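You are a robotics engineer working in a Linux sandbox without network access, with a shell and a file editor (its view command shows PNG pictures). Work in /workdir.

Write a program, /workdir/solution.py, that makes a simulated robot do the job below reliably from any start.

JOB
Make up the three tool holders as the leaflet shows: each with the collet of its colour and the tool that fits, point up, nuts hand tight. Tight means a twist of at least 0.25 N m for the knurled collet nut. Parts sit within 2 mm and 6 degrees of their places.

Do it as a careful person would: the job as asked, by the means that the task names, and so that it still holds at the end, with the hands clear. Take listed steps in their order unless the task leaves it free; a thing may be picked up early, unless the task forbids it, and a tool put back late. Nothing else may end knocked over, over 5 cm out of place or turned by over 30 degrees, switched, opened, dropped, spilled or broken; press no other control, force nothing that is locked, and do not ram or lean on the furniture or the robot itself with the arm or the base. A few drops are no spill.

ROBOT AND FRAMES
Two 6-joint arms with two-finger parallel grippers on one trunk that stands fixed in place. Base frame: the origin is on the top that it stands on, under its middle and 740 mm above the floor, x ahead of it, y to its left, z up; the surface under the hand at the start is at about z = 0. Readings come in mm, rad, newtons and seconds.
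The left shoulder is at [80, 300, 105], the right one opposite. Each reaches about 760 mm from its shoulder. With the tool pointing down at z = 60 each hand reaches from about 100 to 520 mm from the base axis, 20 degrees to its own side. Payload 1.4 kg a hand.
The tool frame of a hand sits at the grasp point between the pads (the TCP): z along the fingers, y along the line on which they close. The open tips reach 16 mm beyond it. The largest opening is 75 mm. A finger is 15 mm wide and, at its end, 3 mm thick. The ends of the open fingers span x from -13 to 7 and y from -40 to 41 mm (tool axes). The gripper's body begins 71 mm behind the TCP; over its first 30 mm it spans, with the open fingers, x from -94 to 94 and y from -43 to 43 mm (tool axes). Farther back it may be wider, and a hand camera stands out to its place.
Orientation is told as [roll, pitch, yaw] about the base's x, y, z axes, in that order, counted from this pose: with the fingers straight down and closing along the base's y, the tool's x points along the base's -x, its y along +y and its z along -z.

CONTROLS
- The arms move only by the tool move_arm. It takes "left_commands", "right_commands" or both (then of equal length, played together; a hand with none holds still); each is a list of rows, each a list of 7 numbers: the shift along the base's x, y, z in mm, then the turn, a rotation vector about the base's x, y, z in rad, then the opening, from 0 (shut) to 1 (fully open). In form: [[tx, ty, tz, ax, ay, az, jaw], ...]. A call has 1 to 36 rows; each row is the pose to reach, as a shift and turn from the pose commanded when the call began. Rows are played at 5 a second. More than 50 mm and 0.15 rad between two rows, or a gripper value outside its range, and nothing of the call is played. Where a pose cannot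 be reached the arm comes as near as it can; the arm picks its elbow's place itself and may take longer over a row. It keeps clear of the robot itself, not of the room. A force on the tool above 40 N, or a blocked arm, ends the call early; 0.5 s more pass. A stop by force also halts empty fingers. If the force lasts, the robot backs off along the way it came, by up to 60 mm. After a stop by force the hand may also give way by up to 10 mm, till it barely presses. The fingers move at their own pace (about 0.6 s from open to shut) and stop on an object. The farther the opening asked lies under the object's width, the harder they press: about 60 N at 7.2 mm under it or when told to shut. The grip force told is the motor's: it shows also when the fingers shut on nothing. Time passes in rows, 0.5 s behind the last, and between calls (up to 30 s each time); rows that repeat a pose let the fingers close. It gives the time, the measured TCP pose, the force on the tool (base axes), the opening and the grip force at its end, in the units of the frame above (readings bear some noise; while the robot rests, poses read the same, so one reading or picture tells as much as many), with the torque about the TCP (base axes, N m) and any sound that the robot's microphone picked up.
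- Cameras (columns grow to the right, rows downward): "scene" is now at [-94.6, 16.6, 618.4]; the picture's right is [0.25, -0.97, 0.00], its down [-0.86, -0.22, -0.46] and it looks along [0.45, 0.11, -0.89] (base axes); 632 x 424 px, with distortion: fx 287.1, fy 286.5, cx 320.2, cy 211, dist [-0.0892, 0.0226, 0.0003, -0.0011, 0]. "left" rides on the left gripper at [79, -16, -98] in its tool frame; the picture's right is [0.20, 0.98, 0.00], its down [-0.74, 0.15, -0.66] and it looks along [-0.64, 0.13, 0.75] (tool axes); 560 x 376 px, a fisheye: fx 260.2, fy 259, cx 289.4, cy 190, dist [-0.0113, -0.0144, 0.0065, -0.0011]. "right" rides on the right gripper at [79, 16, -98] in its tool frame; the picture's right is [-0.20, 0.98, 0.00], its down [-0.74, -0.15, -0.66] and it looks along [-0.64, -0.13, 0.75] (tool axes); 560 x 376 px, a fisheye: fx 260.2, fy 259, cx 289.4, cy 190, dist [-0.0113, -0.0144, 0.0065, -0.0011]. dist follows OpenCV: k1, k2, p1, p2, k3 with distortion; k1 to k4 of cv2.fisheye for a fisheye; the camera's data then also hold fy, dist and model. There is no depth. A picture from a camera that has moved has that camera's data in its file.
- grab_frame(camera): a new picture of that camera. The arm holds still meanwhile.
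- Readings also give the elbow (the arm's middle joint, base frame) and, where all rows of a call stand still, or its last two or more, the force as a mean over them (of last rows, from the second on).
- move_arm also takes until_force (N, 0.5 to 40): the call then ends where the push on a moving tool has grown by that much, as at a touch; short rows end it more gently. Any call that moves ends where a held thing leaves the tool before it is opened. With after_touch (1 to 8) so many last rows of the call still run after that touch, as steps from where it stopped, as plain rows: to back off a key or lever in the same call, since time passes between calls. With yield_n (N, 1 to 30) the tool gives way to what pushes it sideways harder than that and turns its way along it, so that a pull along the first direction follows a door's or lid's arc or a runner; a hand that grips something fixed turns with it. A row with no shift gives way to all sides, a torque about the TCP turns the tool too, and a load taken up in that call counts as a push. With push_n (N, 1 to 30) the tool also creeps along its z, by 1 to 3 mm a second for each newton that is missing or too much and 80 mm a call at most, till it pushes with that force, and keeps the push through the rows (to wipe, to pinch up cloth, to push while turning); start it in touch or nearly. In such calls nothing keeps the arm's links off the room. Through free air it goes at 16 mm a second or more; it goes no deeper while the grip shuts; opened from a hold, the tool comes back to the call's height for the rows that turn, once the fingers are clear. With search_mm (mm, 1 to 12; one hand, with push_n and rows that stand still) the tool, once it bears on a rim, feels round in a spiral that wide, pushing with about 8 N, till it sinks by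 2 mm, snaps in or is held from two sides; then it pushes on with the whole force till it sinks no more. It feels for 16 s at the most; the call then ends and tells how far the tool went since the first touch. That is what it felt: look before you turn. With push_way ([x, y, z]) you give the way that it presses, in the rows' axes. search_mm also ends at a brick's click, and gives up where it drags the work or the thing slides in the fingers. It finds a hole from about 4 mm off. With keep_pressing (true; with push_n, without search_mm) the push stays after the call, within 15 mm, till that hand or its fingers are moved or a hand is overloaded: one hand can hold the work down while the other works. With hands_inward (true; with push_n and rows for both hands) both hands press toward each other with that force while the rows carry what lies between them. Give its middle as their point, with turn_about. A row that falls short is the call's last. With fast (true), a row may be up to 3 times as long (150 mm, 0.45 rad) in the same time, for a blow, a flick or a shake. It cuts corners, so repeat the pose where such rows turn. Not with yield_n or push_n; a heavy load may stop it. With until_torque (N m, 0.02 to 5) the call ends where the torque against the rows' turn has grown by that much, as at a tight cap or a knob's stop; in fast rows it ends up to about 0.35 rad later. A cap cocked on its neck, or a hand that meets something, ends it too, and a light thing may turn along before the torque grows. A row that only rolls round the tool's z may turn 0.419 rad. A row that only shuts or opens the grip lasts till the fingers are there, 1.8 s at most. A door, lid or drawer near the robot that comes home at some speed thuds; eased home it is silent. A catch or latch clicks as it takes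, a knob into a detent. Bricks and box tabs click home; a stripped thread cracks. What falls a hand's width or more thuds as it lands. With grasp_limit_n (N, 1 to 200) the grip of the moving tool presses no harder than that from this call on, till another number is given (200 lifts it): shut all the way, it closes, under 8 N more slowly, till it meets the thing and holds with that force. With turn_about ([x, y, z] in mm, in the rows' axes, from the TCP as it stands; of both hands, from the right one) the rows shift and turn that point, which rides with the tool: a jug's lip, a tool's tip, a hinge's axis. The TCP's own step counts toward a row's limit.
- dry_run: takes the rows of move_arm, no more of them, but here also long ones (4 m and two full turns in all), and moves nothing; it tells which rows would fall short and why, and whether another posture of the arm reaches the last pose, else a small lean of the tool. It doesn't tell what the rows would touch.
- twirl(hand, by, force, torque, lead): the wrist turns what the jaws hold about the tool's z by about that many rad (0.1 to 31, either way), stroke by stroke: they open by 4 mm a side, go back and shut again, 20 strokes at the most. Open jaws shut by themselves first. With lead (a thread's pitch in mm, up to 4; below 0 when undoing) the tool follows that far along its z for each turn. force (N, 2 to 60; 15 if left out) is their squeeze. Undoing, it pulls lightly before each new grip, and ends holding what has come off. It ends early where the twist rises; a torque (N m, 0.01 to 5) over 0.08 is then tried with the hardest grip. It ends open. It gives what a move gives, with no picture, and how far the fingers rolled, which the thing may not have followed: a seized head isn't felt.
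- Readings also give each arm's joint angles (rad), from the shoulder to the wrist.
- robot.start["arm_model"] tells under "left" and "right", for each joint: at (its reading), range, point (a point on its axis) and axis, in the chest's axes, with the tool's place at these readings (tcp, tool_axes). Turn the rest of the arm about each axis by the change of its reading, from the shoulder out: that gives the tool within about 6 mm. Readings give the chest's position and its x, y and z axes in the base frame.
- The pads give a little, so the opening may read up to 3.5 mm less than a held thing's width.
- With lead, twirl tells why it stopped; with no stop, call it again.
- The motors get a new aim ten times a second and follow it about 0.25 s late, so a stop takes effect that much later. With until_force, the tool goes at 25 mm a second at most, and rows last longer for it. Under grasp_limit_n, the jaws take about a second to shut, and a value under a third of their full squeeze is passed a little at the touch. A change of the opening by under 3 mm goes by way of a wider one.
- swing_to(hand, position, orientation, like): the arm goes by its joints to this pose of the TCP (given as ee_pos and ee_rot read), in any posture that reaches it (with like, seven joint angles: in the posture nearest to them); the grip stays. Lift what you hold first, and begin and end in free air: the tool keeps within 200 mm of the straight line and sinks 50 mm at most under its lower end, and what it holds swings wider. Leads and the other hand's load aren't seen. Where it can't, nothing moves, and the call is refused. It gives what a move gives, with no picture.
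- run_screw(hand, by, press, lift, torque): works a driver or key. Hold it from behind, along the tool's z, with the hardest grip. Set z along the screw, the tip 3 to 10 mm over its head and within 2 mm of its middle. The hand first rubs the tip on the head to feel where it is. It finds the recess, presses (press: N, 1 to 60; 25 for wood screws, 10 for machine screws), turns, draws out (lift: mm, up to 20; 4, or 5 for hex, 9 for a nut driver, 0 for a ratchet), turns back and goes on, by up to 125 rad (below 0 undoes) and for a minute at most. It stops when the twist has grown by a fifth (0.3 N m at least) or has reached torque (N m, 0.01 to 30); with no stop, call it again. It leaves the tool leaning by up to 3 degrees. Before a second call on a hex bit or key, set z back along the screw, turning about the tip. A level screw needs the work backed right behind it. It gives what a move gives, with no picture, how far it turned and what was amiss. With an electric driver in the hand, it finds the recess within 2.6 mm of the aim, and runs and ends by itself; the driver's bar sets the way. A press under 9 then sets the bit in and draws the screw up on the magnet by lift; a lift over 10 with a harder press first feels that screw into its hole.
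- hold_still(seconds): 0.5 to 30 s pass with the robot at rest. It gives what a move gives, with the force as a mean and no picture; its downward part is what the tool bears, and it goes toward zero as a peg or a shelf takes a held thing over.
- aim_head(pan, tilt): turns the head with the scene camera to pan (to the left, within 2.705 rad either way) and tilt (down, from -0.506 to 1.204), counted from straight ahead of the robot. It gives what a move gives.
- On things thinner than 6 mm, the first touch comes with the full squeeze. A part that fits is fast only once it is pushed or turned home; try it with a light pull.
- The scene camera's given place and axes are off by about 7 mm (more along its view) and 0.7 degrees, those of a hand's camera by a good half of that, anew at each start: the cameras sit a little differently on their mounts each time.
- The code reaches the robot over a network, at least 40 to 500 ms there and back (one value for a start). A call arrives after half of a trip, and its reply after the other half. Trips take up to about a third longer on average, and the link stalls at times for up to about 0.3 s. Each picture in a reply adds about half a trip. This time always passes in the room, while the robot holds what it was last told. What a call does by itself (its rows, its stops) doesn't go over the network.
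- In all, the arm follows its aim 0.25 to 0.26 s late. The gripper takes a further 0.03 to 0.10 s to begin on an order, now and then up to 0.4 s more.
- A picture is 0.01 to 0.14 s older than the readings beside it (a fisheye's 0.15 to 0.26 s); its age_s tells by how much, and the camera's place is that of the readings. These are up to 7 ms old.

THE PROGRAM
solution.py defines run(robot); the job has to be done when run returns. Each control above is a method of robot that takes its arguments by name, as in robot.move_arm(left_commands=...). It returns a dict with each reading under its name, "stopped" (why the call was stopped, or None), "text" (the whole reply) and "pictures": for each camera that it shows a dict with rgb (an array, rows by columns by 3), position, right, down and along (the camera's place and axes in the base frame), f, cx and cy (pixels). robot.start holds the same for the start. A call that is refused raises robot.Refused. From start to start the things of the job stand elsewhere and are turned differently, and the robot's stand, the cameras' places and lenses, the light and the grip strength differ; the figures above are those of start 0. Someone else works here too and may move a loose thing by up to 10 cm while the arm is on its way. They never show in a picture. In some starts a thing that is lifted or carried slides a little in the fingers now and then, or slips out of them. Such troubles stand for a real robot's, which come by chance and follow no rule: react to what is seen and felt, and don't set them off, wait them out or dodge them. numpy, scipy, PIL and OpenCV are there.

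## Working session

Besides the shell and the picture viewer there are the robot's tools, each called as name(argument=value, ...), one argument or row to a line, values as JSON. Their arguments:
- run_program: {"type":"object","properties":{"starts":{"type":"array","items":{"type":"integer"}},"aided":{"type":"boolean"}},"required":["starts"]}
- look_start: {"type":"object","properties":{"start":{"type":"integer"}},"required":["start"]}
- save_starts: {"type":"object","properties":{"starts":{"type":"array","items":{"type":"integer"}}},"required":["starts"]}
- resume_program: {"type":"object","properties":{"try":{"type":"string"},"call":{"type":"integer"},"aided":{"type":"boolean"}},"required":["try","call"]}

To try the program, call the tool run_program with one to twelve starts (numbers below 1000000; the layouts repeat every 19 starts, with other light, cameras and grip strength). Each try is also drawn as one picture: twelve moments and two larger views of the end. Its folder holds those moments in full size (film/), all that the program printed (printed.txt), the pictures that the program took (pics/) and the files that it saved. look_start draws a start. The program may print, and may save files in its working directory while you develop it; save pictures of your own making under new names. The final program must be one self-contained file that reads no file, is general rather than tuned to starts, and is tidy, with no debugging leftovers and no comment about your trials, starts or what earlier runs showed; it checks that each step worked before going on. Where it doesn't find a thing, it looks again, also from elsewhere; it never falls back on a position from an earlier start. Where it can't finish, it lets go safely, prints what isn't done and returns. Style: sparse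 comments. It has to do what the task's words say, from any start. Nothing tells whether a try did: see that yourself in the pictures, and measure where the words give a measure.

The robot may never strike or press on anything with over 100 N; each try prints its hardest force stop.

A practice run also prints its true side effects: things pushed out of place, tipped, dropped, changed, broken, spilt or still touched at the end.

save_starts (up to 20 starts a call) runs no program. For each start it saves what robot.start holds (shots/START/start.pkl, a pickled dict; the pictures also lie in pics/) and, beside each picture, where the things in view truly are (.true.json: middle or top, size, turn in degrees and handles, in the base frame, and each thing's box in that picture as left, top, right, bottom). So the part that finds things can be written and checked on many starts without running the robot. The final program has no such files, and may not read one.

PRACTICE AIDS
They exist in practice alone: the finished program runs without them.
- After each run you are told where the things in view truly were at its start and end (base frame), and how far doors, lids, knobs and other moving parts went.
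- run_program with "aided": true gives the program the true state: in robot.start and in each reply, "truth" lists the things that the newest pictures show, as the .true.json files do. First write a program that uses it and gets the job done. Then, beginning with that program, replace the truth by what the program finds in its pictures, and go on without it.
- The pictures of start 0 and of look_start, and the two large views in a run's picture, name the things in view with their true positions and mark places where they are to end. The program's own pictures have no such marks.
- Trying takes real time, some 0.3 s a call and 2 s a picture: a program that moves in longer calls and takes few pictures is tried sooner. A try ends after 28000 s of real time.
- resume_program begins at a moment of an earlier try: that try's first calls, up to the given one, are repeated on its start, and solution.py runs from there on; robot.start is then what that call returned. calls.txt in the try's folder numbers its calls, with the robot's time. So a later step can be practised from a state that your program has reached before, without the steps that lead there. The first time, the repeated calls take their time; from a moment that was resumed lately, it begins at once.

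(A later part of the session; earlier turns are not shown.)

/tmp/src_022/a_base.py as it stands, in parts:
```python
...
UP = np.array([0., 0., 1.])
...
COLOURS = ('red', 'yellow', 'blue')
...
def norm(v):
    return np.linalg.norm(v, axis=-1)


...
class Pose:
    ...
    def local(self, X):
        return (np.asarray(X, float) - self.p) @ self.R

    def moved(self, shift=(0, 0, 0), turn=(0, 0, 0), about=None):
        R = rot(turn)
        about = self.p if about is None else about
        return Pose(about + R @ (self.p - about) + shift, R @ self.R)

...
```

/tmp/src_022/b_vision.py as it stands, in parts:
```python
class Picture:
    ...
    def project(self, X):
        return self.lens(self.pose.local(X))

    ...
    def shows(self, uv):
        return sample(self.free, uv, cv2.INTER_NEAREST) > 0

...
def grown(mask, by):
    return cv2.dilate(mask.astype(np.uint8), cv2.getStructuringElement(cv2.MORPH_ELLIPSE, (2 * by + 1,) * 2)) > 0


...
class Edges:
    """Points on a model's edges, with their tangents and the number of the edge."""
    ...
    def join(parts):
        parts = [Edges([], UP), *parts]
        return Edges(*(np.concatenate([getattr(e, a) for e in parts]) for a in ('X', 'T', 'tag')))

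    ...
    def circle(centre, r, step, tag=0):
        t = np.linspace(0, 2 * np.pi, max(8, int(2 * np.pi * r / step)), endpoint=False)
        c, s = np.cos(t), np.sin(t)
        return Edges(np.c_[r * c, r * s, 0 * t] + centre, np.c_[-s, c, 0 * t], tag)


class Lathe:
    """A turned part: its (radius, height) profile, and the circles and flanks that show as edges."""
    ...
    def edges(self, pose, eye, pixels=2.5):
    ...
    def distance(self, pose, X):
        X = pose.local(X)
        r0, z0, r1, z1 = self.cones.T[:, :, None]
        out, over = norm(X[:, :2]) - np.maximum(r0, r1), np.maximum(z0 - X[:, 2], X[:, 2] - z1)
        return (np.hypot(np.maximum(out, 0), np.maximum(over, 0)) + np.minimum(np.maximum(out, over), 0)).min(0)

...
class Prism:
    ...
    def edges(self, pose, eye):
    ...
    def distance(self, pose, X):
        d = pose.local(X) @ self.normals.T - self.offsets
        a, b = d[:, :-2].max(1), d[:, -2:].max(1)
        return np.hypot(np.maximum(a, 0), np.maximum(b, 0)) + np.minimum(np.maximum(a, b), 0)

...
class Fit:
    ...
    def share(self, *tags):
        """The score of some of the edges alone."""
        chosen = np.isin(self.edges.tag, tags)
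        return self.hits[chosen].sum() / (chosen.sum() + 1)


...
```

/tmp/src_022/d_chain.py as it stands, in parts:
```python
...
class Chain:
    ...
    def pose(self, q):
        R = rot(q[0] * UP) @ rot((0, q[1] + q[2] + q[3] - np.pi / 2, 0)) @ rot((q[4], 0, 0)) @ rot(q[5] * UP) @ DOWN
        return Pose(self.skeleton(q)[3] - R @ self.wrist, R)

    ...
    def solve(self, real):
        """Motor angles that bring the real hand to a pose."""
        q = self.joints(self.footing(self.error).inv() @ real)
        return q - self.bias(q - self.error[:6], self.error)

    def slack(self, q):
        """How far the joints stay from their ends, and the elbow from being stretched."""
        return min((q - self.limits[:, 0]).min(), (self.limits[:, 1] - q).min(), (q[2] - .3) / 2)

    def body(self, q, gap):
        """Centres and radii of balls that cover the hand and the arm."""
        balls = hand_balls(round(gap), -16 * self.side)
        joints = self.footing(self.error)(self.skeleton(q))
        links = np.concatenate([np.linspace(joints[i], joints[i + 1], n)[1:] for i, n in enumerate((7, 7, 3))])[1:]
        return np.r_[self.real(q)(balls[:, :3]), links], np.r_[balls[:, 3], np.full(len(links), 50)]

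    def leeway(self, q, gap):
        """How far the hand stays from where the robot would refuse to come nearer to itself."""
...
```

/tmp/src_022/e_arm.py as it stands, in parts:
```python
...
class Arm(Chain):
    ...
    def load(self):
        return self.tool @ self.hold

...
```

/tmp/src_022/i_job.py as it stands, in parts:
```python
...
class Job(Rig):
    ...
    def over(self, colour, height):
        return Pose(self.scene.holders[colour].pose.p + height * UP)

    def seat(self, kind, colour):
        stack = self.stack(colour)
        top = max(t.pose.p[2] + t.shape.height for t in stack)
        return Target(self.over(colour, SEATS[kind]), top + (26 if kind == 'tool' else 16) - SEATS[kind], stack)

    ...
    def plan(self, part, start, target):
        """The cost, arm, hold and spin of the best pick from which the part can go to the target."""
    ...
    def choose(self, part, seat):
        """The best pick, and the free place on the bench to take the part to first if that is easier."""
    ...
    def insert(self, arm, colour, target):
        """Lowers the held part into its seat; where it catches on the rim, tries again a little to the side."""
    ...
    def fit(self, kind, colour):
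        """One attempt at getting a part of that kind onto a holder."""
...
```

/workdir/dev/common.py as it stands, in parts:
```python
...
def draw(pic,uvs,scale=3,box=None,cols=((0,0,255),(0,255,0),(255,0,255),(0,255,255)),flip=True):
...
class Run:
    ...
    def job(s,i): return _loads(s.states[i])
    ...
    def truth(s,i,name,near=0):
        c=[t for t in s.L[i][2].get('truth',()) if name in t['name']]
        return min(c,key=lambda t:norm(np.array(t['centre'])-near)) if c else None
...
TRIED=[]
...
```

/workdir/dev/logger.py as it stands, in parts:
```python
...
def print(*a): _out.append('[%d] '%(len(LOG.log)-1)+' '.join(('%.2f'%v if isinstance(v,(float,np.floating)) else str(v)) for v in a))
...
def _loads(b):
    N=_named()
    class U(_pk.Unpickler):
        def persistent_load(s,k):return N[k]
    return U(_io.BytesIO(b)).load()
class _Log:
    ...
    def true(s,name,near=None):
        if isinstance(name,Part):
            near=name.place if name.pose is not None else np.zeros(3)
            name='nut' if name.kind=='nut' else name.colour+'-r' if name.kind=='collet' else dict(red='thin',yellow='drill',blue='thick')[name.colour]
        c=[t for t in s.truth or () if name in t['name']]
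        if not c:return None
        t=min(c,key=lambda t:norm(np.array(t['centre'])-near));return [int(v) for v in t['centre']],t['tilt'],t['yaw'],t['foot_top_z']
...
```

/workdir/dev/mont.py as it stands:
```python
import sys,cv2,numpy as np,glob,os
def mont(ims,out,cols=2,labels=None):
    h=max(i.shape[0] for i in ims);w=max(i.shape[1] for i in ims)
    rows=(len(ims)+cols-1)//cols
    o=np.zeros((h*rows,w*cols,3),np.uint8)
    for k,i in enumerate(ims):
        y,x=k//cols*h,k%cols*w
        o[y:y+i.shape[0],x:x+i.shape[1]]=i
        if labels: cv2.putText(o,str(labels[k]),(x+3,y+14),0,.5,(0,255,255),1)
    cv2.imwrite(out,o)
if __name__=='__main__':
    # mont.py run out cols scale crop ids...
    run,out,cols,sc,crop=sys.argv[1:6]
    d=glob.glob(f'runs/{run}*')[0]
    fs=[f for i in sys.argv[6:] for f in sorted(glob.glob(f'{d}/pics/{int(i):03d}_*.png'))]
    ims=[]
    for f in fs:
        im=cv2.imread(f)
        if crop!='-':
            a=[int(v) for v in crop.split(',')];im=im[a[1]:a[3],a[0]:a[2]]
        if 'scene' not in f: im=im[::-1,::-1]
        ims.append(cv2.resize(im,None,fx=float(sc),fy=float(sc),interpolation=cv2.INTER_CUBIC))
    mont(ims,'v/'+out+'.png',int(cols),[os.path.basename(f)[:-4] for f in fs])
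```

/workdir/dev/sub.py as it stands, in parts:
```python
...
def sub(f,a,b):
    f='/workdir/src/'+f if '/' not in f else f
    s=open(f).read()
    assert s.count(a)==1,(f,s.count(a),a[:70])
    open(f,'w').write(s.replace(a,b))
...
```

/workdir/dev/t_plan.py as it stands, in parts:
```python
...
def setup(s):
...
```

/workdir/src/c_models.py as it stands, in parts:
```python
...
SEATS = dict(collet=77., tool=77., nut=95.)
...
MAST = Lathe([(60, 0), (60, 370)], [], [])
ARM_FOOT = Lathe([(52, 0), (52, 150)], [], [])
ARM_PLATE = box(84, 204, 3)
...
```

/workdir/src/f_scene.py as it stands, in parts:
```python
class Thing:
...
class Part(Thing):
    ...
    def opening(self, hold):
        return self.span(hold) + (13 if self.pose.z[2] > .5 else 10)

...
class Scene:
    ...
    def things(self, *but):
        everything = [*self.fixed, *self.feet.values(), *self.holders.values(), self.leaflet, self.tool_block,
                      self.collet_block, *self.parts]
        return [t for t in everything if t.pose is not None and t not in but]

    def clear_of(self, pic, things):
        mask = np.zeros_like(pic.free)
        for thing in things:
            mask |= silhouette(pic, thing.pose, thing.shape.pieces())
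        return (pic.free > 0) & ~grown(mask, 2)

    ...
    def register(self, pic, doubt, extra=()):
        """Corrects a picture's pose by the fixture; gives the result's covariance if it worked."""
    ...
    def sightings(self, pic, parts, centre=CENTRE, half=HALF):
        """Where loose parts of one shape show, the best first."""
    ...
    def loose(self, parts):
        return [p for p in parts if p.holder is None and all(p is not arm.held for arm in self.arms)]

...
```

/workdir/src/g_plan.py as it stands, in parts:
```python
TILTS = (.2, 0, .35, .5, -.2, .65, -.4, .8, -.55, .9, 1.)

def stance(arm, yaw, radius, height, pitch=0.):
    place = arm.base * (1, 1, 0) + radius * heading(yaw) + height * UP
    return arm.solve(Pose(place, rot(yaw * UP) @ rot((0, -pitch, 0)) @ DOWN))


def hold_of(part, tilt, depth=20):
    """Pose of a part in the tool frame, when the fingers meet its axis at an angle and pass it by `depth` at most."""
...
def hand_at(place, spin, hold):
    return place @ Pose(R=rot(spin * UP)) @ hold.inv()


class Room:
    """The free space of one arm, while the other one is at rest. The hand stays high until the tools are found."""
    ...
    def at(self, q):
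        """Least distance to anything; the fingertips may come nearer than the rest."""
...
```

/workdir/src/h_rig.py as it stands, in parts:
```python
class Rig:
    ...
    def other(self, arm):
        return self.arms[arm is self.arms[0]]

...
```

```bash
cd /workdir; cat >> dev/common.py <<'E'
def why(room,q):
    X,r=room.arm.body(q,room.gap);r0=r;r=r+np.clip(.7*(r-6),0,np.where(r<20,9,5))
    o=[(room.arm.leeway(q,room.gap),'leeway',0),((norm(X[:,None]-room.other[0])-r[:,None]-room.other[1]).min()-20,'other',0),((X[:,2]-r).min()*4,'floor',0)]
    for t in room.things:
        d=t.shape.distance(t.pose,X)-r;o.append((d.min(),t.name,r0[d.argmin()]))
    return ' '.join('%s(%d):%.0f'%(n,k,d) for d,n,k in sorted(o)[:3])+' slack %.2f'%room.arm.slack(q)
E
cat > /tmp/a.py <<'E'
exec(open('/workdir/dev/common.py').read())
for r,i in (('022_start6',447),('022_start63',365)):
    R=Run(r);J=R.job(i);S=J.scene
    S.fixed.append(Thing('post', MAST, Pose((-130, 0, 280))))
    for a in J.arms:a.rest=stance(a,1.5*a.side,370,230,.55);a.shunned=[]
    n=S.nuts[0]
    for arm in J.arms:
      for t in (-.7,-.55,-.4,-.3,-.2,0,.5,.65,.72,.8,.9,1):
        room=Room(S,arm,n.opening(hold_of(n,t)),[n]);o=[]
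        for sp in np.arange(-3.14,3.14,.07):
            g=hand_at(n.level,sp,hold_of(n,t));qs=[arm.solve(g.moved(h*UP)) for h in (0,20,40)]
            if min(map(arm.slack,qs))>.04 and max(abs(q[4]) for q in qs)<1.2:
                q=min(qs,key=room.at);o.append((room.at(q),sp,why(room,q),q))
        if o:b=max(o,key=lambda x:x[0]);print(r,arm.name,t,'%.1f %.2f'%b[:2],b[2],b[3])
E
python3 /tmp/a.py
```

```text
022_start6 left -0.7 -36.3 2.74 leeway(0):-36 arm(18):-25 arm plate(18):-3 slack 0.07 [-1.65  0.97  0.84 -0.57  0.66 -1.99]
022_start6 left -0.55 -36.5 2.74 leeway(0):-37 arm(18):-25 other(0):9 slack 0.07 [-1.62  1.    0.7  -0.4   0.51 -1.99]
022_start6 left 0.5 -11.2 -1.04 other(0):-11 leeway(0):0 arm(18):2 slack 0.05 [-1.44  0.98  0.41 -0.34  0.18  0.35]
022_start6 left 0.65 0.3 -2.02 other(0):0 nut(24):10 red holder(24):15 slack 0.19 [-1.33  0.85  0.69 -0.55 -0.4  -0.59]
022_start6 left 0.72 3.8 -1.88 other(0):4 arm(13):16 leeway(0):17 slack 0.31 [-1.34  0.74  0.93 -0.79 -0.36 -0.43]
022_start6 left 0.8 6.9 -1.81 leeway(0):7 yellow holder(12):11 floor(0):13 slack 0.45 [-1.34  0.71  1.19 -1.12 -0.34 -0.35]
022_start6 left 0.9 -40.8 -2.44 floor(0):-41 red holder(24):-36 plate(24):-22 slack 0.20 [-1.23  0.97  0.71 -0.57 -0.83 -1.03]
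022_start6 left 1 -95.5 -2.51 floor(0):-95 plate(24):-34 red holder(14):-29 slack 0.18 [-1.2   1.01  0.66 -0.53 -0.96 -1.12]
022_start6 right -0.7 -3.5 1.55 plate(18):-4 leeway(0):-3 floor(0):-1 slack 0.39 [ 1.1   0.22  2.15 -0.19 -0.26  0.38]
022_start6 right -0.55 0.0 1.48 leeway(0):0 red holder(18):0 plate(12):4 slack 0.43 [ 1.02  0.07  2.19 -0.22 -0.21  0.42]
022_start6 right -0.4 -0.2 1.48 leeway(0):-0 red holder(18):5 plate(7):12 slack 0.47 [ 0.97 -0.09  2.25 -0.26 -0.17  0.49]
022_start6 right -0.3 -1.2 1.55 leeway(0):-1 floor(0):13 red holder(18):15 slack 0.49 [ 0.96 -0.22  2.3  -0.28 -0.14  0.58]
022_start6 right -0.2 -0.0 1.55 leeway(0):-0 floor(0):13 plate(7):18 slack 0.48 [ 0.9  -0.33  2.33 -0.3  -0.1   0.65]
022_start6 right 0 -4.4 1.41 leeway(0):-4 floor(0):13 nut(18):15 slack 0.43 [ 0.71 -0.52  2.38 -0.32  0.02  0.7 ]
022_start6 right 0.5 -14.8 1.97 leeway(0):-15 yellow holder(13):20 collet for the yellow holder(18):23 slack 0.06 [ 0.03 -0.59  2.33 -0.01  0.48  2.  ]
022_start6 right 0.65 -21.3 -0.76 leeway(0):-21 plate(1):36 arm plate(1):41 slack 0.08 [ 1.15 -0.6   2.29  0.11 -0.58 -1.98]
022_start6 right 0.72 -26.0 -0.62 leeway(0):-26 plate(1):38 arm plate(1):41 slack 0.05 [ 1.3  -0.61  2.32  0.13 -0.65 -2.  ]
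022_start6 right 0.8 -34.2 1.27 leeway(0):-34 arm plate(24):20 plate(2):27 slack 0.06 [-0.61 -0.71  2.46  0.08  0.76  2.  ]
022_start63 left -0.7 -42.6 2.74 arm(13):-43 leeway(0):-36 other(0):6 slack 0.09 [-1.65  0.94  0.73 -0.42  0.66 -1.97]
022_start63 left -0.55 -43.4 2.74 arm(18):-43 leeway(0):-37 other(0):-7 slack 0.09 [-1.62  0.99  0.55 -0.24  0.52 -1.97]
022_start63 left 0.5 -15.4 -1.11 other(0):-15 arm(18):-15 leeway(0):2 slack 0.07 [-1.44  0.96  0.44 -0.37  0.16  0.3 ]
022_start63 left 0.65 -10.1 -2.09 arm(18):-10 red holder(24):-5 yellow holder(13):6 slack 0.25 [-1.33  0.88  0.79 -0.66 -0.43 -0.64]
022_start63 left 0.72 -4.6 -2.02 arm(18):-5 plate(24):2 red holder(24):3 slack 0.33 [-1.32  0.8   0.97 -0.85 -0.44 -0.55]
022_start63 left 0.8 -0.5 -1.88 arm(18):-0 plate(24):6 yellow holder(12):9 slack 0.44 [-1.33  0.71  1.17 -1.1  -0.38 -0.4 ]
022_start63 left 0.9 -42.2 -2.51 floor(0):-42 red holder(24):-35 plate(24):-23 slack 0.15 [-1.23  1.02  0.6  -0.46 -0.85 -1.11]
022_start63 left 1 -96.9 -2.51 floor(0):-97 plate(24):-34 red holder(14):-30 slack 0.21 [-1.2   0.99  0.71 -0.58 -0.95 -1.09]
022_start63 right -0.7 -2.8 1.55 floor(0):-3 plate(18):-3 leeway(0):-3 slack 0.41 [ 1.1   0.24  2.16 -0.2  -0.26  0.38]
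022_start63 right -0.55 0.2 1.48 leeway(0):0 red holder(18):1 plate(12):4 slack 0.44 [ 1.02  0.09  2.2  -0.24 -0.21  0.42]
022_start63 right -0.4 0.1 1.48 leeway(0):0 red holder(18):6 floor(0):12 slack 0.48 [ 0.97 -0.08  2.26 -0.27 -0.17  0.5 ]
022_start63 right -0.3 -0.8 1.55 leeway(0):-1 floor(0):12 arm plate(3):14 slack 0.50 [ 0.96 -0.21  2.3  -0.29 -0.14  0.59]
022_start63 right -0.2 0.2 1.55 leeway(0):0 nut(18):18 yellow holder(12):26 slack 0.32 [ 0.9  -0.39  2.21 -0.11 -0.1   0.66]
022_start63 right 0 -2.8 1.41 leeway(0):-3 nut(18):15 arm plate(1):20 slack 0.44 [ 0.71 -0.54  2.31 -0.23  0.02  0.72]
022_start63 right 0.5 -13.9 1.97 leeway(0):-14 yellow holder(13):19 arm plate(1):21 slack 0.04 [ 0.02 -0.56  2.32 -0.01  0.47  2.02]
022_start63 right 0.65 -20.8 1.62 leeway(0):-21 yellow holder(12):30 collet for the yellow holder(12):31 slack 0.08 [-0.27 -0.62  2.3   0.1   0.62  1.97]
022_start63 right 0.72 -25.5 1.48 leeway(0):-25 arm plate(1):21 plate(3):26 slack 0.06 [-0.41 -0.62  2.4   0.03  0.68  2.  ]
022_start63 right 0.8 -34.3 -0.41 leeway(0):-34 arm plate(24):20 plate(1):38 slack 0.05 [ 1.49 -0.65  2.44  0.07 -0.72 -2.01]
```

```bash
cd /workdir; cat > /tmp/a.py <<'E'
exec(open('/workdir/dev/common.py').read())
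R=Run('022_start63');ims=[];names=[]
for i,(n,k,o) in enumerate(R.L):
    if n=='grab_frame' and i in R.states:
        pic,J,a=R.pic(i)
        f=J.scene.feet[J.arms[1]];c=f.pose.p+(-9.5,-8.8,0)
        X=pic.pose.local(c+70*UP)
        if pic.fisheye and X[2]>.75*norm(X) and norm(X)<330 and pic.shows(pic.project([c+70*UP]))[0]:
            e=np.vstack([Edges.circle(c+z*UP,52,4).X for z in (0,70,150)])
            ims.append(draw(pic,[pic.project(e)],1.5,(0,0,560,376)));names.append(str(i))
print(names);mont(ims[:4],'v/m.png',2,names[:4])
E
python3 /tmp/a.py
```

```text
['450']
```

View /workdir/v/m.png

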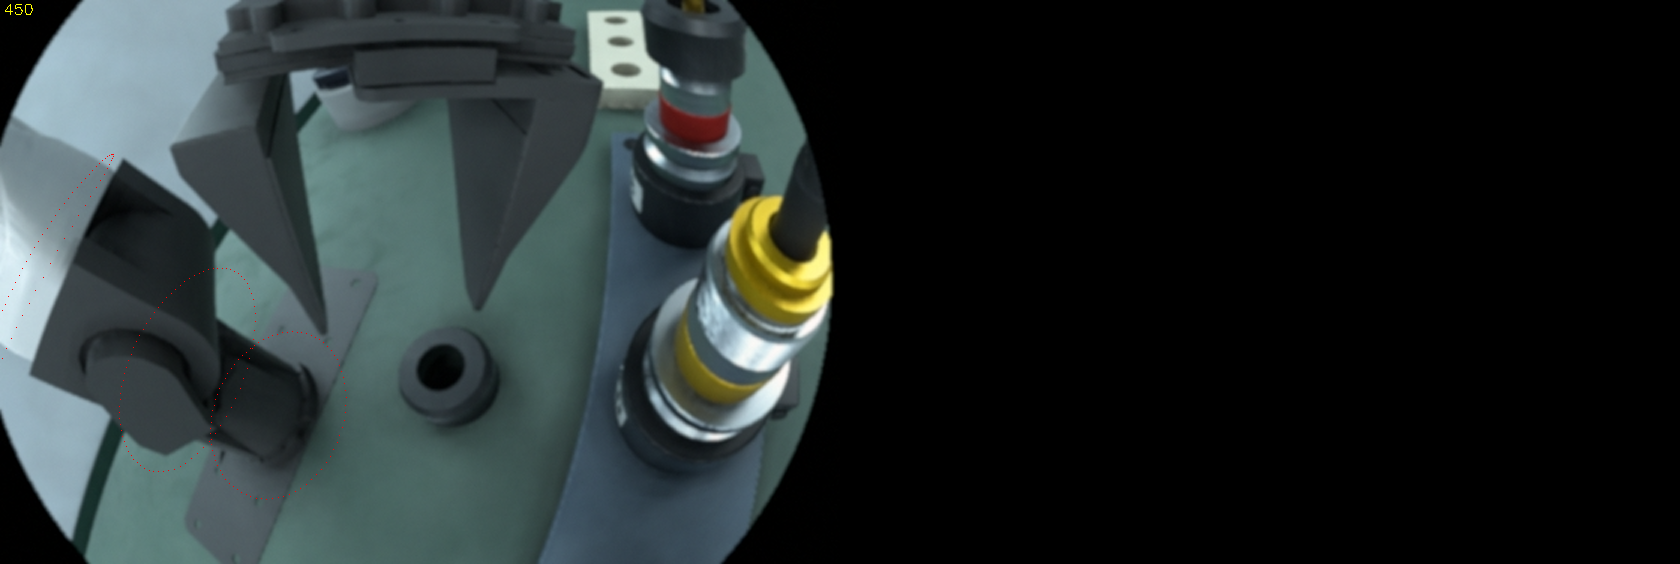

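```bash
cd /workdir; cat > /tmp/e.py <<'E'
import sys;sys.path.insert(0,'/workdir/dev')
from sub import *
sub('g_plan.py','.8, -.55, .9, 1.)','.8, .72, -.55, 1.)')
sub('c_models.py','Lathe([(52, 0), (52, 150)]','Lathe([(42, 0), (42, 150)]')
E
python3 /tmp/e.py
cat > dev/errs.py <<'E'
exec(open('/workdir/dev/common.py').read())
out=[]
for d in sorted(glob.glob('runs/02[02]_*')):
    R=Run(d[5:]+'/../'+d[5:]) if 0 else None
    ex,st=pickle.load(open(d+'/extra.pkl','rb'));J=_loads(st[sorted(st)[len(st)//2]]);s=int(d.split('start')[1])%19
    T=json.load(open(f'shots/{s}/pics/000_scene.true.json'))['things'];F=np.array([t for t in T if 'magn' in t['name']][0]['centre'])*(1,1,0)-(360,460,0)
    out.append((J.scene.fixture.p-F,[a.error for a in J.arms]));print(d,out[-1][0],[e[6:8] for e in out[-1][1]])
pickle.dump(out,open('/tmp/errs.pkl','wb'))
E
python3 dev/errs.py
cat > dev/t_reach.py <<'E'
__name__='x';exec(open('/workdir/dev/t_plan.py').read())
E=pickle.load(open('/tmp/errs.pkl','rb'))
for s in map(int,sys.argv[2:]):
    rows=[]
    for shift,errs in E[::int(sys.argv[1])]:
        J=setup(s);S=J.scene;o=[]
        for t in S.things():
            if t.name not in('post','arm','arm plate'):t.pose=t.pose.moved(shift)
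        for a,e in zip(J.arms,errs):a.error=e;a.rest=stance(a,1.5*a.side,370,230,.55);a.views=4
        for kind,c in product(SEATS,COLOURS):
            part=J.share(S.loose(dict(collet=[S.collets[c]],tool=[S.tools[c]],nut=S.nuts)[kind]),c)
            if kind=='tool':part.slot=0
            co=J.plan(part,part.level,J.seat(kind,c))[0]
            o.append(co if co<99 else J.choose(part,J.seat(kind,c))[0])
            part.pose,part.holder=J.over(c,SEATS[kind]),c
        rows.append(o)
    print(s,np.max(rows,0).round(1),np.isinf(rows).any(1).sum(),flush=True)
E
(timeout 550 python3 dev/t_reach.py 2 0 1 2 3 4 5 6 7 8 > /tmp/p1.txt 2>&1 &); timeout 550 python3 dev/t_reach.py 2 9 10 11 12 13 14 15 16 17 18 > /tmp/p2.txt 2>&1; sleep 15; cat /tmp/p1.txt /tmp/p2.txt
```

```text
runs/020_start20 [-15.13  -2.83   0.  ] [array([-22.21,  -1.9 ]), array([-18.1,   1.4])]
runs/020_start30 [ 2.92 -2.45 -0.  ] [array([-11.4 ,  -7.02]), array([24.87, -2.89])]
runs/020_start35 [-3.38 -2.26  0.  ] [array([-0.57,  1.87]), array([-15.  ,   3.54])]
runs/020_start36 [-6.42  1.74 -0.  ] [array([-0.79, -4.57]), array([9.23, 1.93])]
runs/020_start37 [-2.93 -1.45  0.  ] [array([ 0.5 , -1.16]), array([-7.13,  6.33])]
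runs/020_start42 [-4.29  0.96 -0.  ] [array([-11.42,   3.72]), array([-8.3 , -0.28])]
runs/020_start47 [-4.19  7.23 -0.  ] [array([6.21, 8.28]), array([5.82, 4.02])]
runs/020_start5 [0.41 4.15 0.  ] [array([21.19,  5.14]), array([10.07,  4.27])]
runs/020_start52 [-7.42 -3.23 -0.  ] [array([-7.73, -2.29]), array([-3.14, -3.83])]
runs/020_start53 [-6.19  6.92 -0.  ] [array([-19.76,  10.44]), array([-25.99,   5.86])]
runs/020_start63 [-9.55 -8.77  0.  ] [array([ 3.  , -7.42]), array([-0.15, -8.34])]
runs/020_start8 [-3.85  5.79 -0.  ] [array([8.38, 3.87]), array([-12.45,   7.77])]
runs/022_start0 [ 8.85 -4.14  0.  ] [array([13.3 , -6.37]), array([24.44, -5.5 ])]
runs/022_start1 [-3.43  3.72  0.  ] [array([-16.95,  -0.89]), array([-4.13,  2.79])]
runs/022_start10 [ 1.84 -2.41  0.  ] [array([12.42, -3.65]), array([ 6.4 , -3.29])]
runs/022_start12 [0.16 0.08 0.  ] [array([-10.74,   1.22]), array([ 8.97, -1.76])]
runs/022_start15 [ -2.57 -14.11   0.  ] [array([-16.4 ,  -6.68]), array([-24.25, -13.73])]
runs/022_start16 [27.38 -2.68  0.  ] [array([14.49, -6.28]), array([20.34, -5.5 ])]
runs/022_start2 [-2.03  0.32  0.  ] [array([-8.07, -2.55]), array([-10.15,   7.64])]
runs/022_start3 [ 3.08  4.46 -0.  ] [array([-10.62,   4.36]), array([13.  ,  3.66])]
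runs/022_start4 [-7.85  0.85  0.  ] [array([-10.21,   8.54]), array([-13.36,   2.94])]
runs/022_start6 [1.59 8.09 0.  ] [array([5.34, 8.67]), array([10.87,  5.12])]
runs/022_start63 [-9.55 -8.77  0.  ] [array([ 4.47, -6.  ]), array([-0.38, -8.65])]
runs/022_start7 [ 5.25 -1.43 -0.  ] [array([-3.11, -2.32]), array([-7.44, -3.91])]
0 [0.  0.  0.1 1.1 0.5 0.2 0.6 0.4 0.5] 0
1 [0.1 0.3 0.3 0.5 0.2 0.3 0.3 0.7 3.1] 0
2 [0.1 0.6 0.3 0.3 0.1 0.2 0.3 0.4 3.2] 0
3 [0.1 2.1 0.1 0.4 0.2 0.2 0.4 0.7 0.3] 0
4 [0.1 0.2 0.  0.4 0.1 0.2 0.3 2.6 0.4] 0
5 [0.2 0.  0.9 0.5 0.1 0.2 0.3 0.3 0.3] 0
6 [0.1 0.1 0.1 0.3 0.2 0.2 0.4 4.2 0.4] 0
7 [0.2 0.1 0.  0.3 0.2 0.4 1.2 0.3 0.6] 0
8 [0.1 0.  0.9 0.5 2.7 0.3 0.3 0.3 0.3] 0
9 [0.8 0.1 0.  0.4 2.5 0.8 0.3 0.4 0.4] 0
10 [0.5 0.2 0.4 0.5 0.6 0.3 0.3 0.7 0.3] 0
11 [0.2 0.  0.7 0.5 0.2 0.3 0.3 0.4 0.4] 0
12 [0.1 0.  0.1 0.3 0.1 0.2 0.3 1.8 0.5] 0
13 [0.  0.  0.3 0.3 0.1 0.3 0.4 0.7 2. ] 0
14 [0.1 0.  0.1 0.3 0.1 0.2 0.4 0.5 0.6] 0
15 [0.6 0.2 0.7 0.5 1.8 0.6 1.3 0.5 0.3] 0
16 [0.2 0.1 0.8 0.4 0.9 0.3 0.3 0.3 0.4] 0
17 [1.1 0.5 0.1 0.5 0.2 0.3 0.4 0.7 0.3] 0
18 [0.1 0.1 0.1 0.5 0.3 1.2 0.3 0.4 0.4] 0
```

```bash
cd /workdir; cat > /tmp/a.py <<'E'
exec(open('/workdir/dev/common.py').read())
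R=Run('022_start63');ims=[];names=[]
for i,p in ((393,(111.4,514.57,20.86)),(457,(25.43,559.72,22.19)),(37,(410,-59.6,9)),(40,(382,-75,20))):
    pic,J,a=R.pic(i);J.scene.register(pic,J.HEAD_DOUBT)
    m=J.scene.clear_of(pic,list(J.scene.feet.values()));pic.rgb[grown(m,1)&~m]=(255,0,255)
    uv=pic.project([p]);u,v=uv[0].astype(int);u=max(u,60)
    ims.append(draw(pic,[uv],4,(u-60,v-60,u+60,v+60)));names.append(str(i))
mont(ims,'v/m.png',4,names)
E
python3 /tmp/a.py; dev/p 022_start63 36 44
```

```text
[36] TROUBLE collet red it slipped out of the fingers
[37] glance 0.75 170 [-2.8  0.7 -1.7] [ 0.2  0.1 -0.1]
[37] PLAN collet red 4.60 right 1.44 -3.14 [410.07 -59.63   9.41] [333.88  24.04   9.5 ]
[39] look 0.00 0 [0. 0. 0.] [0. 0. 0.]
[39] TROUBLE collet red it is not where it was
[40] glance 0.74 162 [-2.9  0.6 -2.3] [ 0.2  0.1 -0.1]
[40] PLAN collet red 1.06 right 0.20 0.42 [382.65 -75.78   0.04] None
[42] look 0.00 0 [0. 0. 0.] [0. 0. 0.]
[42] TROUBLE collet red it is not where it was
[43] glance 0.75 230 [-2.6  0.9 -2.6] [ 0.2  0.1 -0.2]
[43] PLAN collet red 4.45 left 1.44 -2.93 [411.73 -59.97   9.42] [306.12 155.96   9.5 ]
```

View /workdir/v/m.png

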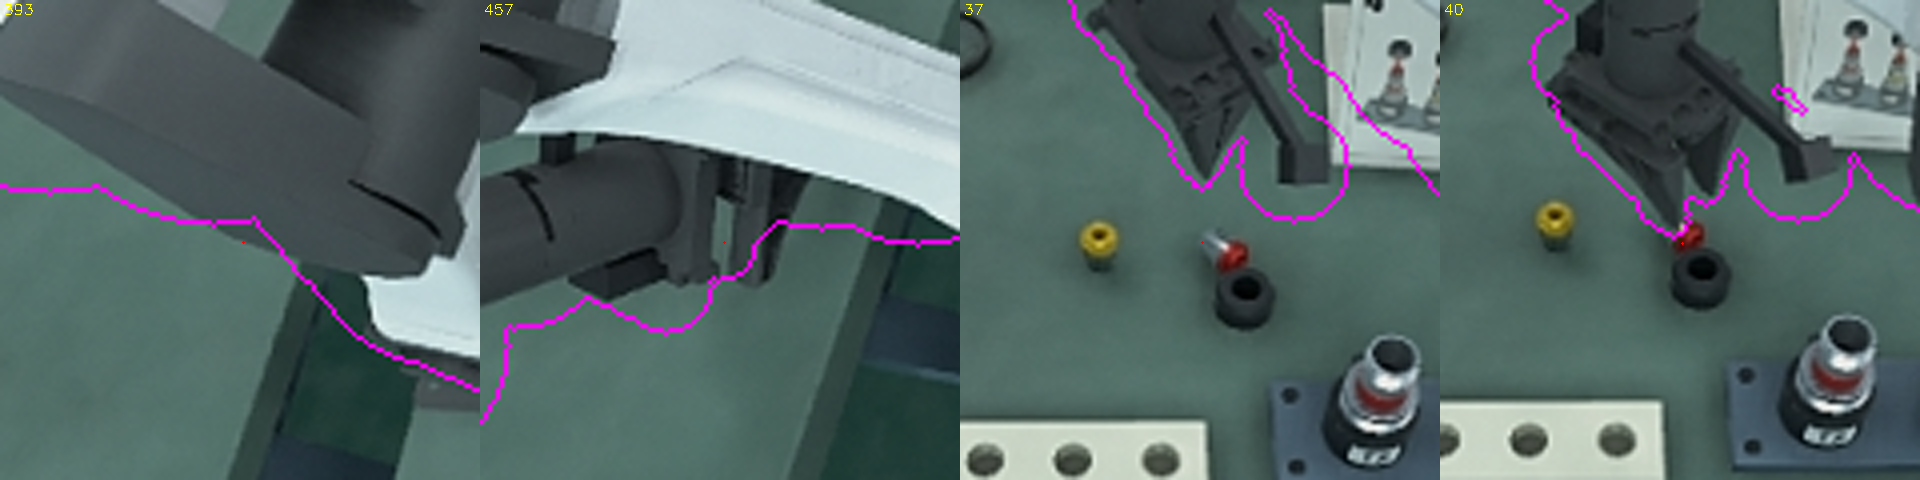

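```bash
cd /workdir; cat > dev/why.py <<'E'
# why.py  run:call:kind:colour ... -> what the detector makes of a part in that picture
exec(open('/workdir/dev/common.py').read())
ims=[];names=[];C={}
for arg in sys.argv[1:]:
    r,i,kind,c=arg.split(':');i=int(i)
    if r not in C:C[r]=Run(r+'/')
    R=C[r];pic,J,a=R.pic(i);B=R.job(i-1);S=B.scene
    if not pic.fisheye:S.register(pic,J.HEAD_DOUBT)
    parts=S.loose(S.nuts) if kind=='nut' else [dict(collet=S.collets,tool=S.tools)[kind][c]]
    s=int(r.split('start')[1])%19;T=json.load(open(f'shots/{s}/pics/000_scene.true.json'))['things'];F=np.array([t for t in T if 'magn' in t['name']][0]['centre'])*(1,1,0)-(360,460,0)
    t=R.truth(i,'nut' if kind=='nut' else c+'-r' if kind=='collet' else dict(red='thin',yellow='drill',blue='thick')[c])
    TRIED.clear();f=S.sightings(pic,parts);p=S.fixture(np.array(t['centre'])-F) if t else (parts[0].pose or parts[0].last).p
    print(arg,'true',t and (p,t['tilt']),'found',[(s.place,s.pose.z) for s in f[:2]],len(TRIED))
    near=sorted(TRIED,key=lambda s:(norm(s.place-p)>25,-s.merit))[:2]
    for s in near:print('   ',s.place,s.pose.z,round(s.merit,2),s.why)
    u,v=np.clip(pic.project(p).astype(int),70,None)
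    ims.append(draw(pic,[pic.project(s.pose(s.fit.edges.X)) for s in near[:1]] or [np.zeros((1,2))],2.6,(u-70,v-70,u+70,v+70)));names.append(arg[4:])
mont(ims,'v/m.png',4,names)
E
python3 dev/why.py 022_start63:39:collet:red 022_start63:42:collet:red 022_start6:346:tool:blue 022_start6:486:tool:blue; for s in 0 4 16 10 2 15 1; do echo == $s; grep -E "DROP tool|TROUBLE tool|PLAN tool" runs/022_start$s/log.txt | sed 's/ for the / /;s/ holder / /' | cut -c1-110 | head -14; done
```

```text
== 0
[179] PLAN tool red 1.02 right 0.80 0.21 [ 353.67 -230.61    4.61] None
[192] DROP tool red 0 [ 355.51 -230.84   51.09]
[552] TROUBLE tool red it is not on the holder
[557] PLAN tool red 7.25 left 1.27 -3.14 [238.19  83.28   3.76] [ 256.5  -208.58    3.55]
[581] PLAN tool red 2.21 left 0.79 -3.14 [ 257.21 -209.03    3.55] None
[616] PLAN tool yellow 0.29 left 0.50 -0.63 [ 389.83 -126.03    4.59] None
[664] PLAN tool blue 0.08 right 0.35 0.42 [ 371.63 -177.79    4.62] None
[677] DROP tool blue 4 [362.77 -89.41 101.48]
[678] TROUBLE tool blue it slipped out of the fingers
[747] TROUBLE tool blue the tool blue is nowhere to be seen
[937] TROUBLE tool blue the tool blue is nowhere to be seen
== 4
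[259] PLAN tool red 0.27 right 0.35 -0.63 [ 253.54 -446.34    4.08] None
[275] DROP tool red 4 [ 303.42 -415.82  113.31]
[276] TROUBLE tool red it slipped out of the fingers
[283] PLAN tool red 3.13 right 1.01 0.00 [ 350.21 -473.22    3.31] None
[325] PLAN tool yellow 0.12 right 0.35 -0.63 [ 318.53 -354.32    3.81] None
[362] PLAN tool blue 0.08 right 0.35 -0.42 [ 285.87 -400.12    3.95] None
[374] DROP tool blue 5 [ 317.4  -301.43  105.51]
[375] TROUBLE tool blue it slipped out of the fingers
[440] TROUBLE tool blue the tool blue is nowhere to be seen
[603] TROUBLE tool blue the tool blue is nowhere to be seen
== 16
[218] PLAN tool red 0.38 right 0.35 -1.88 [ 172.98 -483.85    3.66] None
[251] PLAN tool yellow 1.19 right 0.35 -1.26 [ 188.7  -372.19    4.16] None
[264] DROP tool yellow 1 [ 201.14 -375.99   66.81]
[265] TROUBLE tool yellow it slipped out of the fingers
[273] PLAN tool yellow 0.14 right 0.35 -1.05 [ 204.73 -376.39   26.  ] None
[318] PLAN tool blue 0.17 right 0.35 -1.47 [ 180.8  -428.55    5.19] None
[330] DROP tool blue 1 [ 196.49 -423.67   55.75]
[331] TROUBLE tool blue it slipped out of the fingers
[345] PLAN tool blue 3.55 right 0.85 -3.14 [ 334.2  -436.55    4.91] None
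[347] TROUBLE tool blue it is not where it was
[370] PLAN tool blue 5.49 right 1.01 -3.14 [ 336.78 -441.14    4.8 ] None
[372] TROUBLE tool blue it is not where it was
[435] TROUBLE tool blue the tool blue is nowhere to be seen
[544] PLAN tool blue 6.91 right 1.14 -3.14 [ 331.86 -441.37    5.11] None
== 10
[245] PLAN tool red 0.40 right 0.35 0.00 [ 174.34 -439.93    4.57] None
[279] PLAN tool yellow 0.33 right 0.35 -0.84 [ 188.37 -330.58    4.65] None
[317] PLAN tool blue 0.16 right 0.35 -1.26 [ 181.68 -385.53    4.21] None
[332] DROP tool blue 3 [ 218.26 -367.23   70.  ]
[333] TROUBLE tool blue it slipped out of the fingers
[344] PLAN tool blue 5.21 right 1.14 -3.14 [ 292.33 -377.88    5.46] None
[346] TROUBLE tool blue it is not where it was
[391] TROUBLE tool blue it is out of reach
[402] PLAN tool blue 8.70 right 1.79 -3.14 [ 283.8  -381.71    5.35] [200.75  35.94   5.55]
[404] TROUBLE tool blue it is not where it was
[467] TROUBLE tool blue the tool blue is nowhere to be seen
[616] TROUBLE tool blue the tool blue is nowhere to be seen
== 2
[205] PLAN tool red 0.27 right 0.35 -0.63 [ 245.95 -485.33    4.09] None
[222] DROP tool red 4 [ 293.37 -443.29  107.57]
[223] TROUBLE tool red it slipped out of the fingers
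[249] PLAN tool red 7.79 right 1.79 0.00 [ 333.64 -500.91    3.65] [156.5   -8.58   3.55]
[251] TROUBLE tool red it stands elsewhere
[252] TROUBLE tool red it is out of reach
[275] PLAN tool red 7.76 right 1.79 0.00 [ 333.87 -501.56    3.68] [156.5   -8.58   3.55]
[277] TROUBLE tool red it stands elsewhere
[278] TROUBLE tool red it is out of reach
[283] TROUBLE tool red it is out of reach
[346] TROUBLE tool red the tool red is nowhere to be seen
[347] PLAN tool yellow 0.10 right 0.35 -0.63 [ 311.1  -394.46    4.04] None
[379] PLAN tool blue 0.25 right 0.50 -0.63 [ 278.7  -440.06    3.76] None
[479] PLAN tool red 3.85 right 1.29 0.00 [ 291.37 -444.63   30.16] None
== 15
[230] PLAN tool red 0.50 right 0.35 -1.26 [ 201.97 -395.39    3.93] None
[247] DROP tool red 0 [ 207.22 -392.9    49.77]
[248] TROUBLE tool red it slipped out of the fingers
[253] PLAN tool red 0.53 right 0.35 -1.26 [ 203.82 -393.64    6.29] None
[299] PLAN tool yellow 1.74 left 1.00 -2.09 [ 155.15 -293.29    4.36] None
[316] DROP tool yellow 1 [ 173.21 -283.35   61.37]
[317] TROUBLE tool yellow it slipped out of the fingers
[380] TROUBLE tool yellow the tool yellow is nowhere to be seen
[381] PLAN tool blue 0.29 right 0.35 -1.05 [ 179.8  -343.91    4.13] None
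[597] TROUBLE tool yellow the tool yellow is nowhere to be seen
== 1
[249] PLAN tool red 0.34 right 0.35 -0.84 [ 217.34 -336.73    4.42] None
[282] PLAN tool blue 0.18 right 0.35 -0.63 [ 197.89 -284.18    4.15] None
[295] DROP tool blue 0 [ 198.6  -283.3    45.65]
[296] TROUBLE tool blue it slipped out of the fingers
[301] PLAN tool blue 0.18 right 0.35 -0.63 [ 197.54 -284.21    4.56] NoneTraceback (most recent call last):
  File "/workdir/dev/why.py", line 6, in <module>
    if r not in C:C[r]=Run(r+'/')
                       ~~~^^^^^^^
  File "<string>", line 24, in __init__
NotADirectoryError: [Errno 20] Not a directory: 'runs/022_start63/calls.txt/log.pkl'
```

View /workdir/v/m.png

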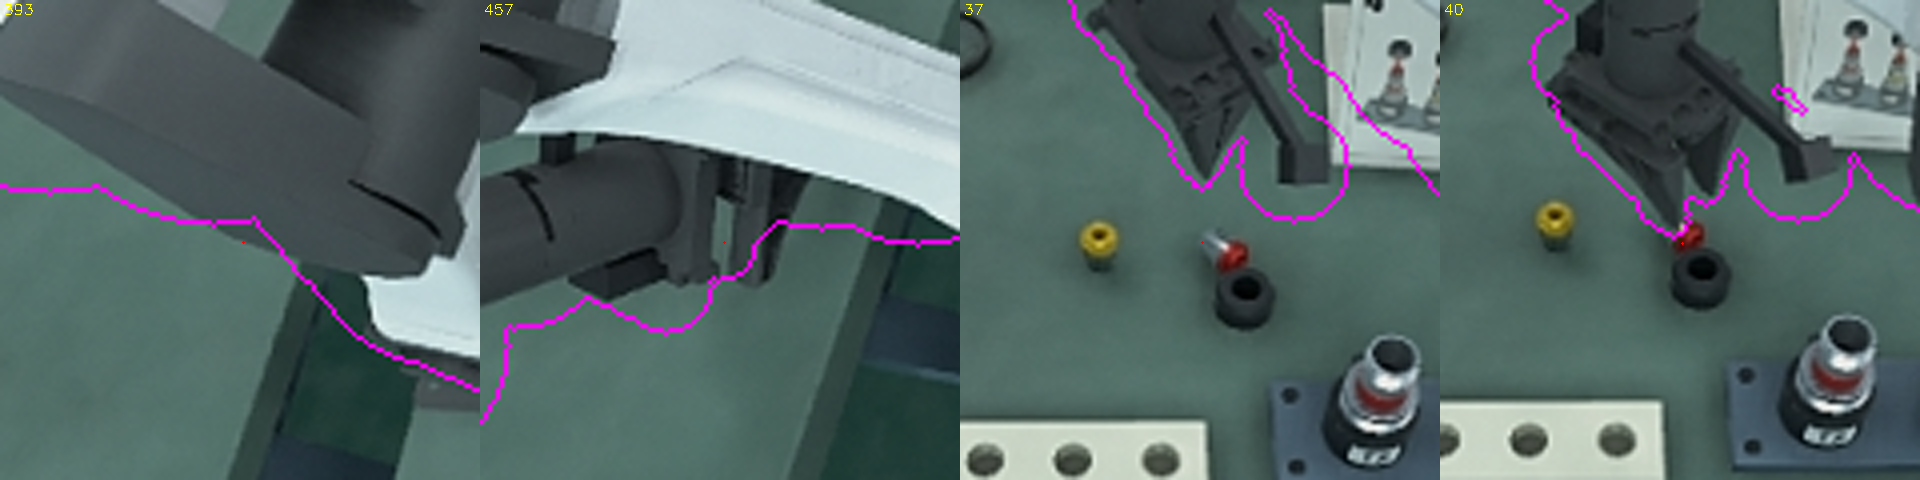

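```bash
cd /workdir; sed -i "s|Run(r+'/')|Run(r)|" dev/why.py; dev/p 022_start0 678 690; dev/p 022_start4 375 387; python3 dev/why.py 022_start63:39:collet:red 022_start63:42:collet:red 022_start6:346:tool:blue 022_start6:486:tool:blue 022_start16:347:tool:blue 022_start10:346:tool:blue 022_start0:684:tool:blue 022_start4:380:tool:blue
```

```text
[678] TROUBLE tool blue it slipped out of the fingers
[679] glance 0.81 354 [  1.8  -0.8 -17.4] [0.2 0.  0.2]
[681] glance 0.83 362 [  1.6  -0.8 -17.4] [ 0.2 -0.   0.1]
[683] look 0.74 640 [ 0.5  0.2 -1. ] [ 0.1 -0.   0. ]
[684] glance 0.80 350 [  1.8  -1.1 -17.1] [0.2 0.  0.2]
[686] look 0.65 445 [0.2 0.  0. ] [-0.1 -0.  -0. ]
[687] glance 0.82 359 [  1.4  -0.7 -17.4] [ 0.2 -0.   0.1]
[689] look 0.69 401 [-0.2  1.  -0.1] [0.  0.  0.1]
[690] glance 0.82 359 [  2.2  -0.8 -17.6] [0.2 0.  0.2]
[375] TROUBLE tool blue it slipped out of the fingers
[376] glance 0.75 327 [  1.8  -1.  -14.6] [0.1 0.1 0.1]
[378] glance 0.74 326 [  1.9  -0.9 -14.6] [0.1 0.1 0.1]
[380] look 0.63 527 [0.2 0.2 0. ] [0.  0.  0.1]
[381] glance 0.74 324 [  2.2  -0.8 -14.5] [0.1 0.1 0.1]
[383] look 0.69 157 [ 0.1  0.7 -0. ] [ 0.1 -0.1 -0. ]
[384] glance 0.73 322 [  2.   -1.2 -14.7] [0.1 0.1 0.1]
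[386] look 0.62 430 [-0.5  1.3  0.1] [0.1 0.1 0.1]
[387] glance 0.71 311 [  2.4  -0.8 -14.5] [0.1 0.1 0.1]
022_start63:39:collet:red true (array([400.67, -72.95,  12.  ]), 82) found [] 23
    [395.81 -80.08  11.34] [-0.75 -0.65  0.13] 1.41 [ 0.42  0.99  0.97 33.21 67.65]
    [395.65 -80.13  12.21] [-0.82 -0.56  0.13] 1.36 [ 0.38  0.97  0.97 33.69 61.81]
022_start63:42:collet:red true (array([400.67, -72.95,  12.  ]), 82) found [] 9
    [398.16 -80.3   12.41] [-0.75 -0.64  0.13] 0.91 [ 0.36  0.85  0.96 35.7  53.19]
    [386.61 -80.55  28.05] [ 0. -0.  1.] 0.9 [ 0.24  0.66  0.91  8.24 33.9 ]
022_start6:346:tool:blue true (array([ 122.81, -104.68,    6.  ]), 90) found [] 1
    [ 119.53 -103.5     5.43] [-1.    0.03 -0.  ] 0.67 [ 0.23  0.21  0.97 68.79 28.31]
022_start6:486:tool:blue true (array([ 122.81, -104.68,    6.  ]), 90) found [] 5
    [ 122.71 -102.97    5.81] [-1.   -0.02 -0.  ] 1.05 [ 0.39  0.55  0.96 65.58 44.84]
    [ 122.71 -102.97    5.81] [-1.   -0.02 -0.  ] 1.05 [ 0.39  0.55  0.96 65.58 44.84]
022_start16:347:tool:blue true (array([ 306.42, -467.33,    6.  ]), 90) found [] 1
    [ 303.5  -469.95    7.93] [-0.67 -0.75 -0.  ] 1.03 [  0.56   0.23   0.93 116.    68.73]
022_start10:346:tool:blue true (array([ 252.39, -391.17,    6.  ]), 90) found [] 1
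    [ 252.89 -390.51    6.71] [-0.93 -0.37  0.  ] 0.92 [ 0.54  0.27  0.96 11.68 45.73]
022_start0:684:tool:blue true (array([362.83, -90.14,  42.  ]), 0) found [] 0
022_start4:380:tool:blue true (array([ 318.95, -301.25,   42.  ]), 0) found [] 0
```

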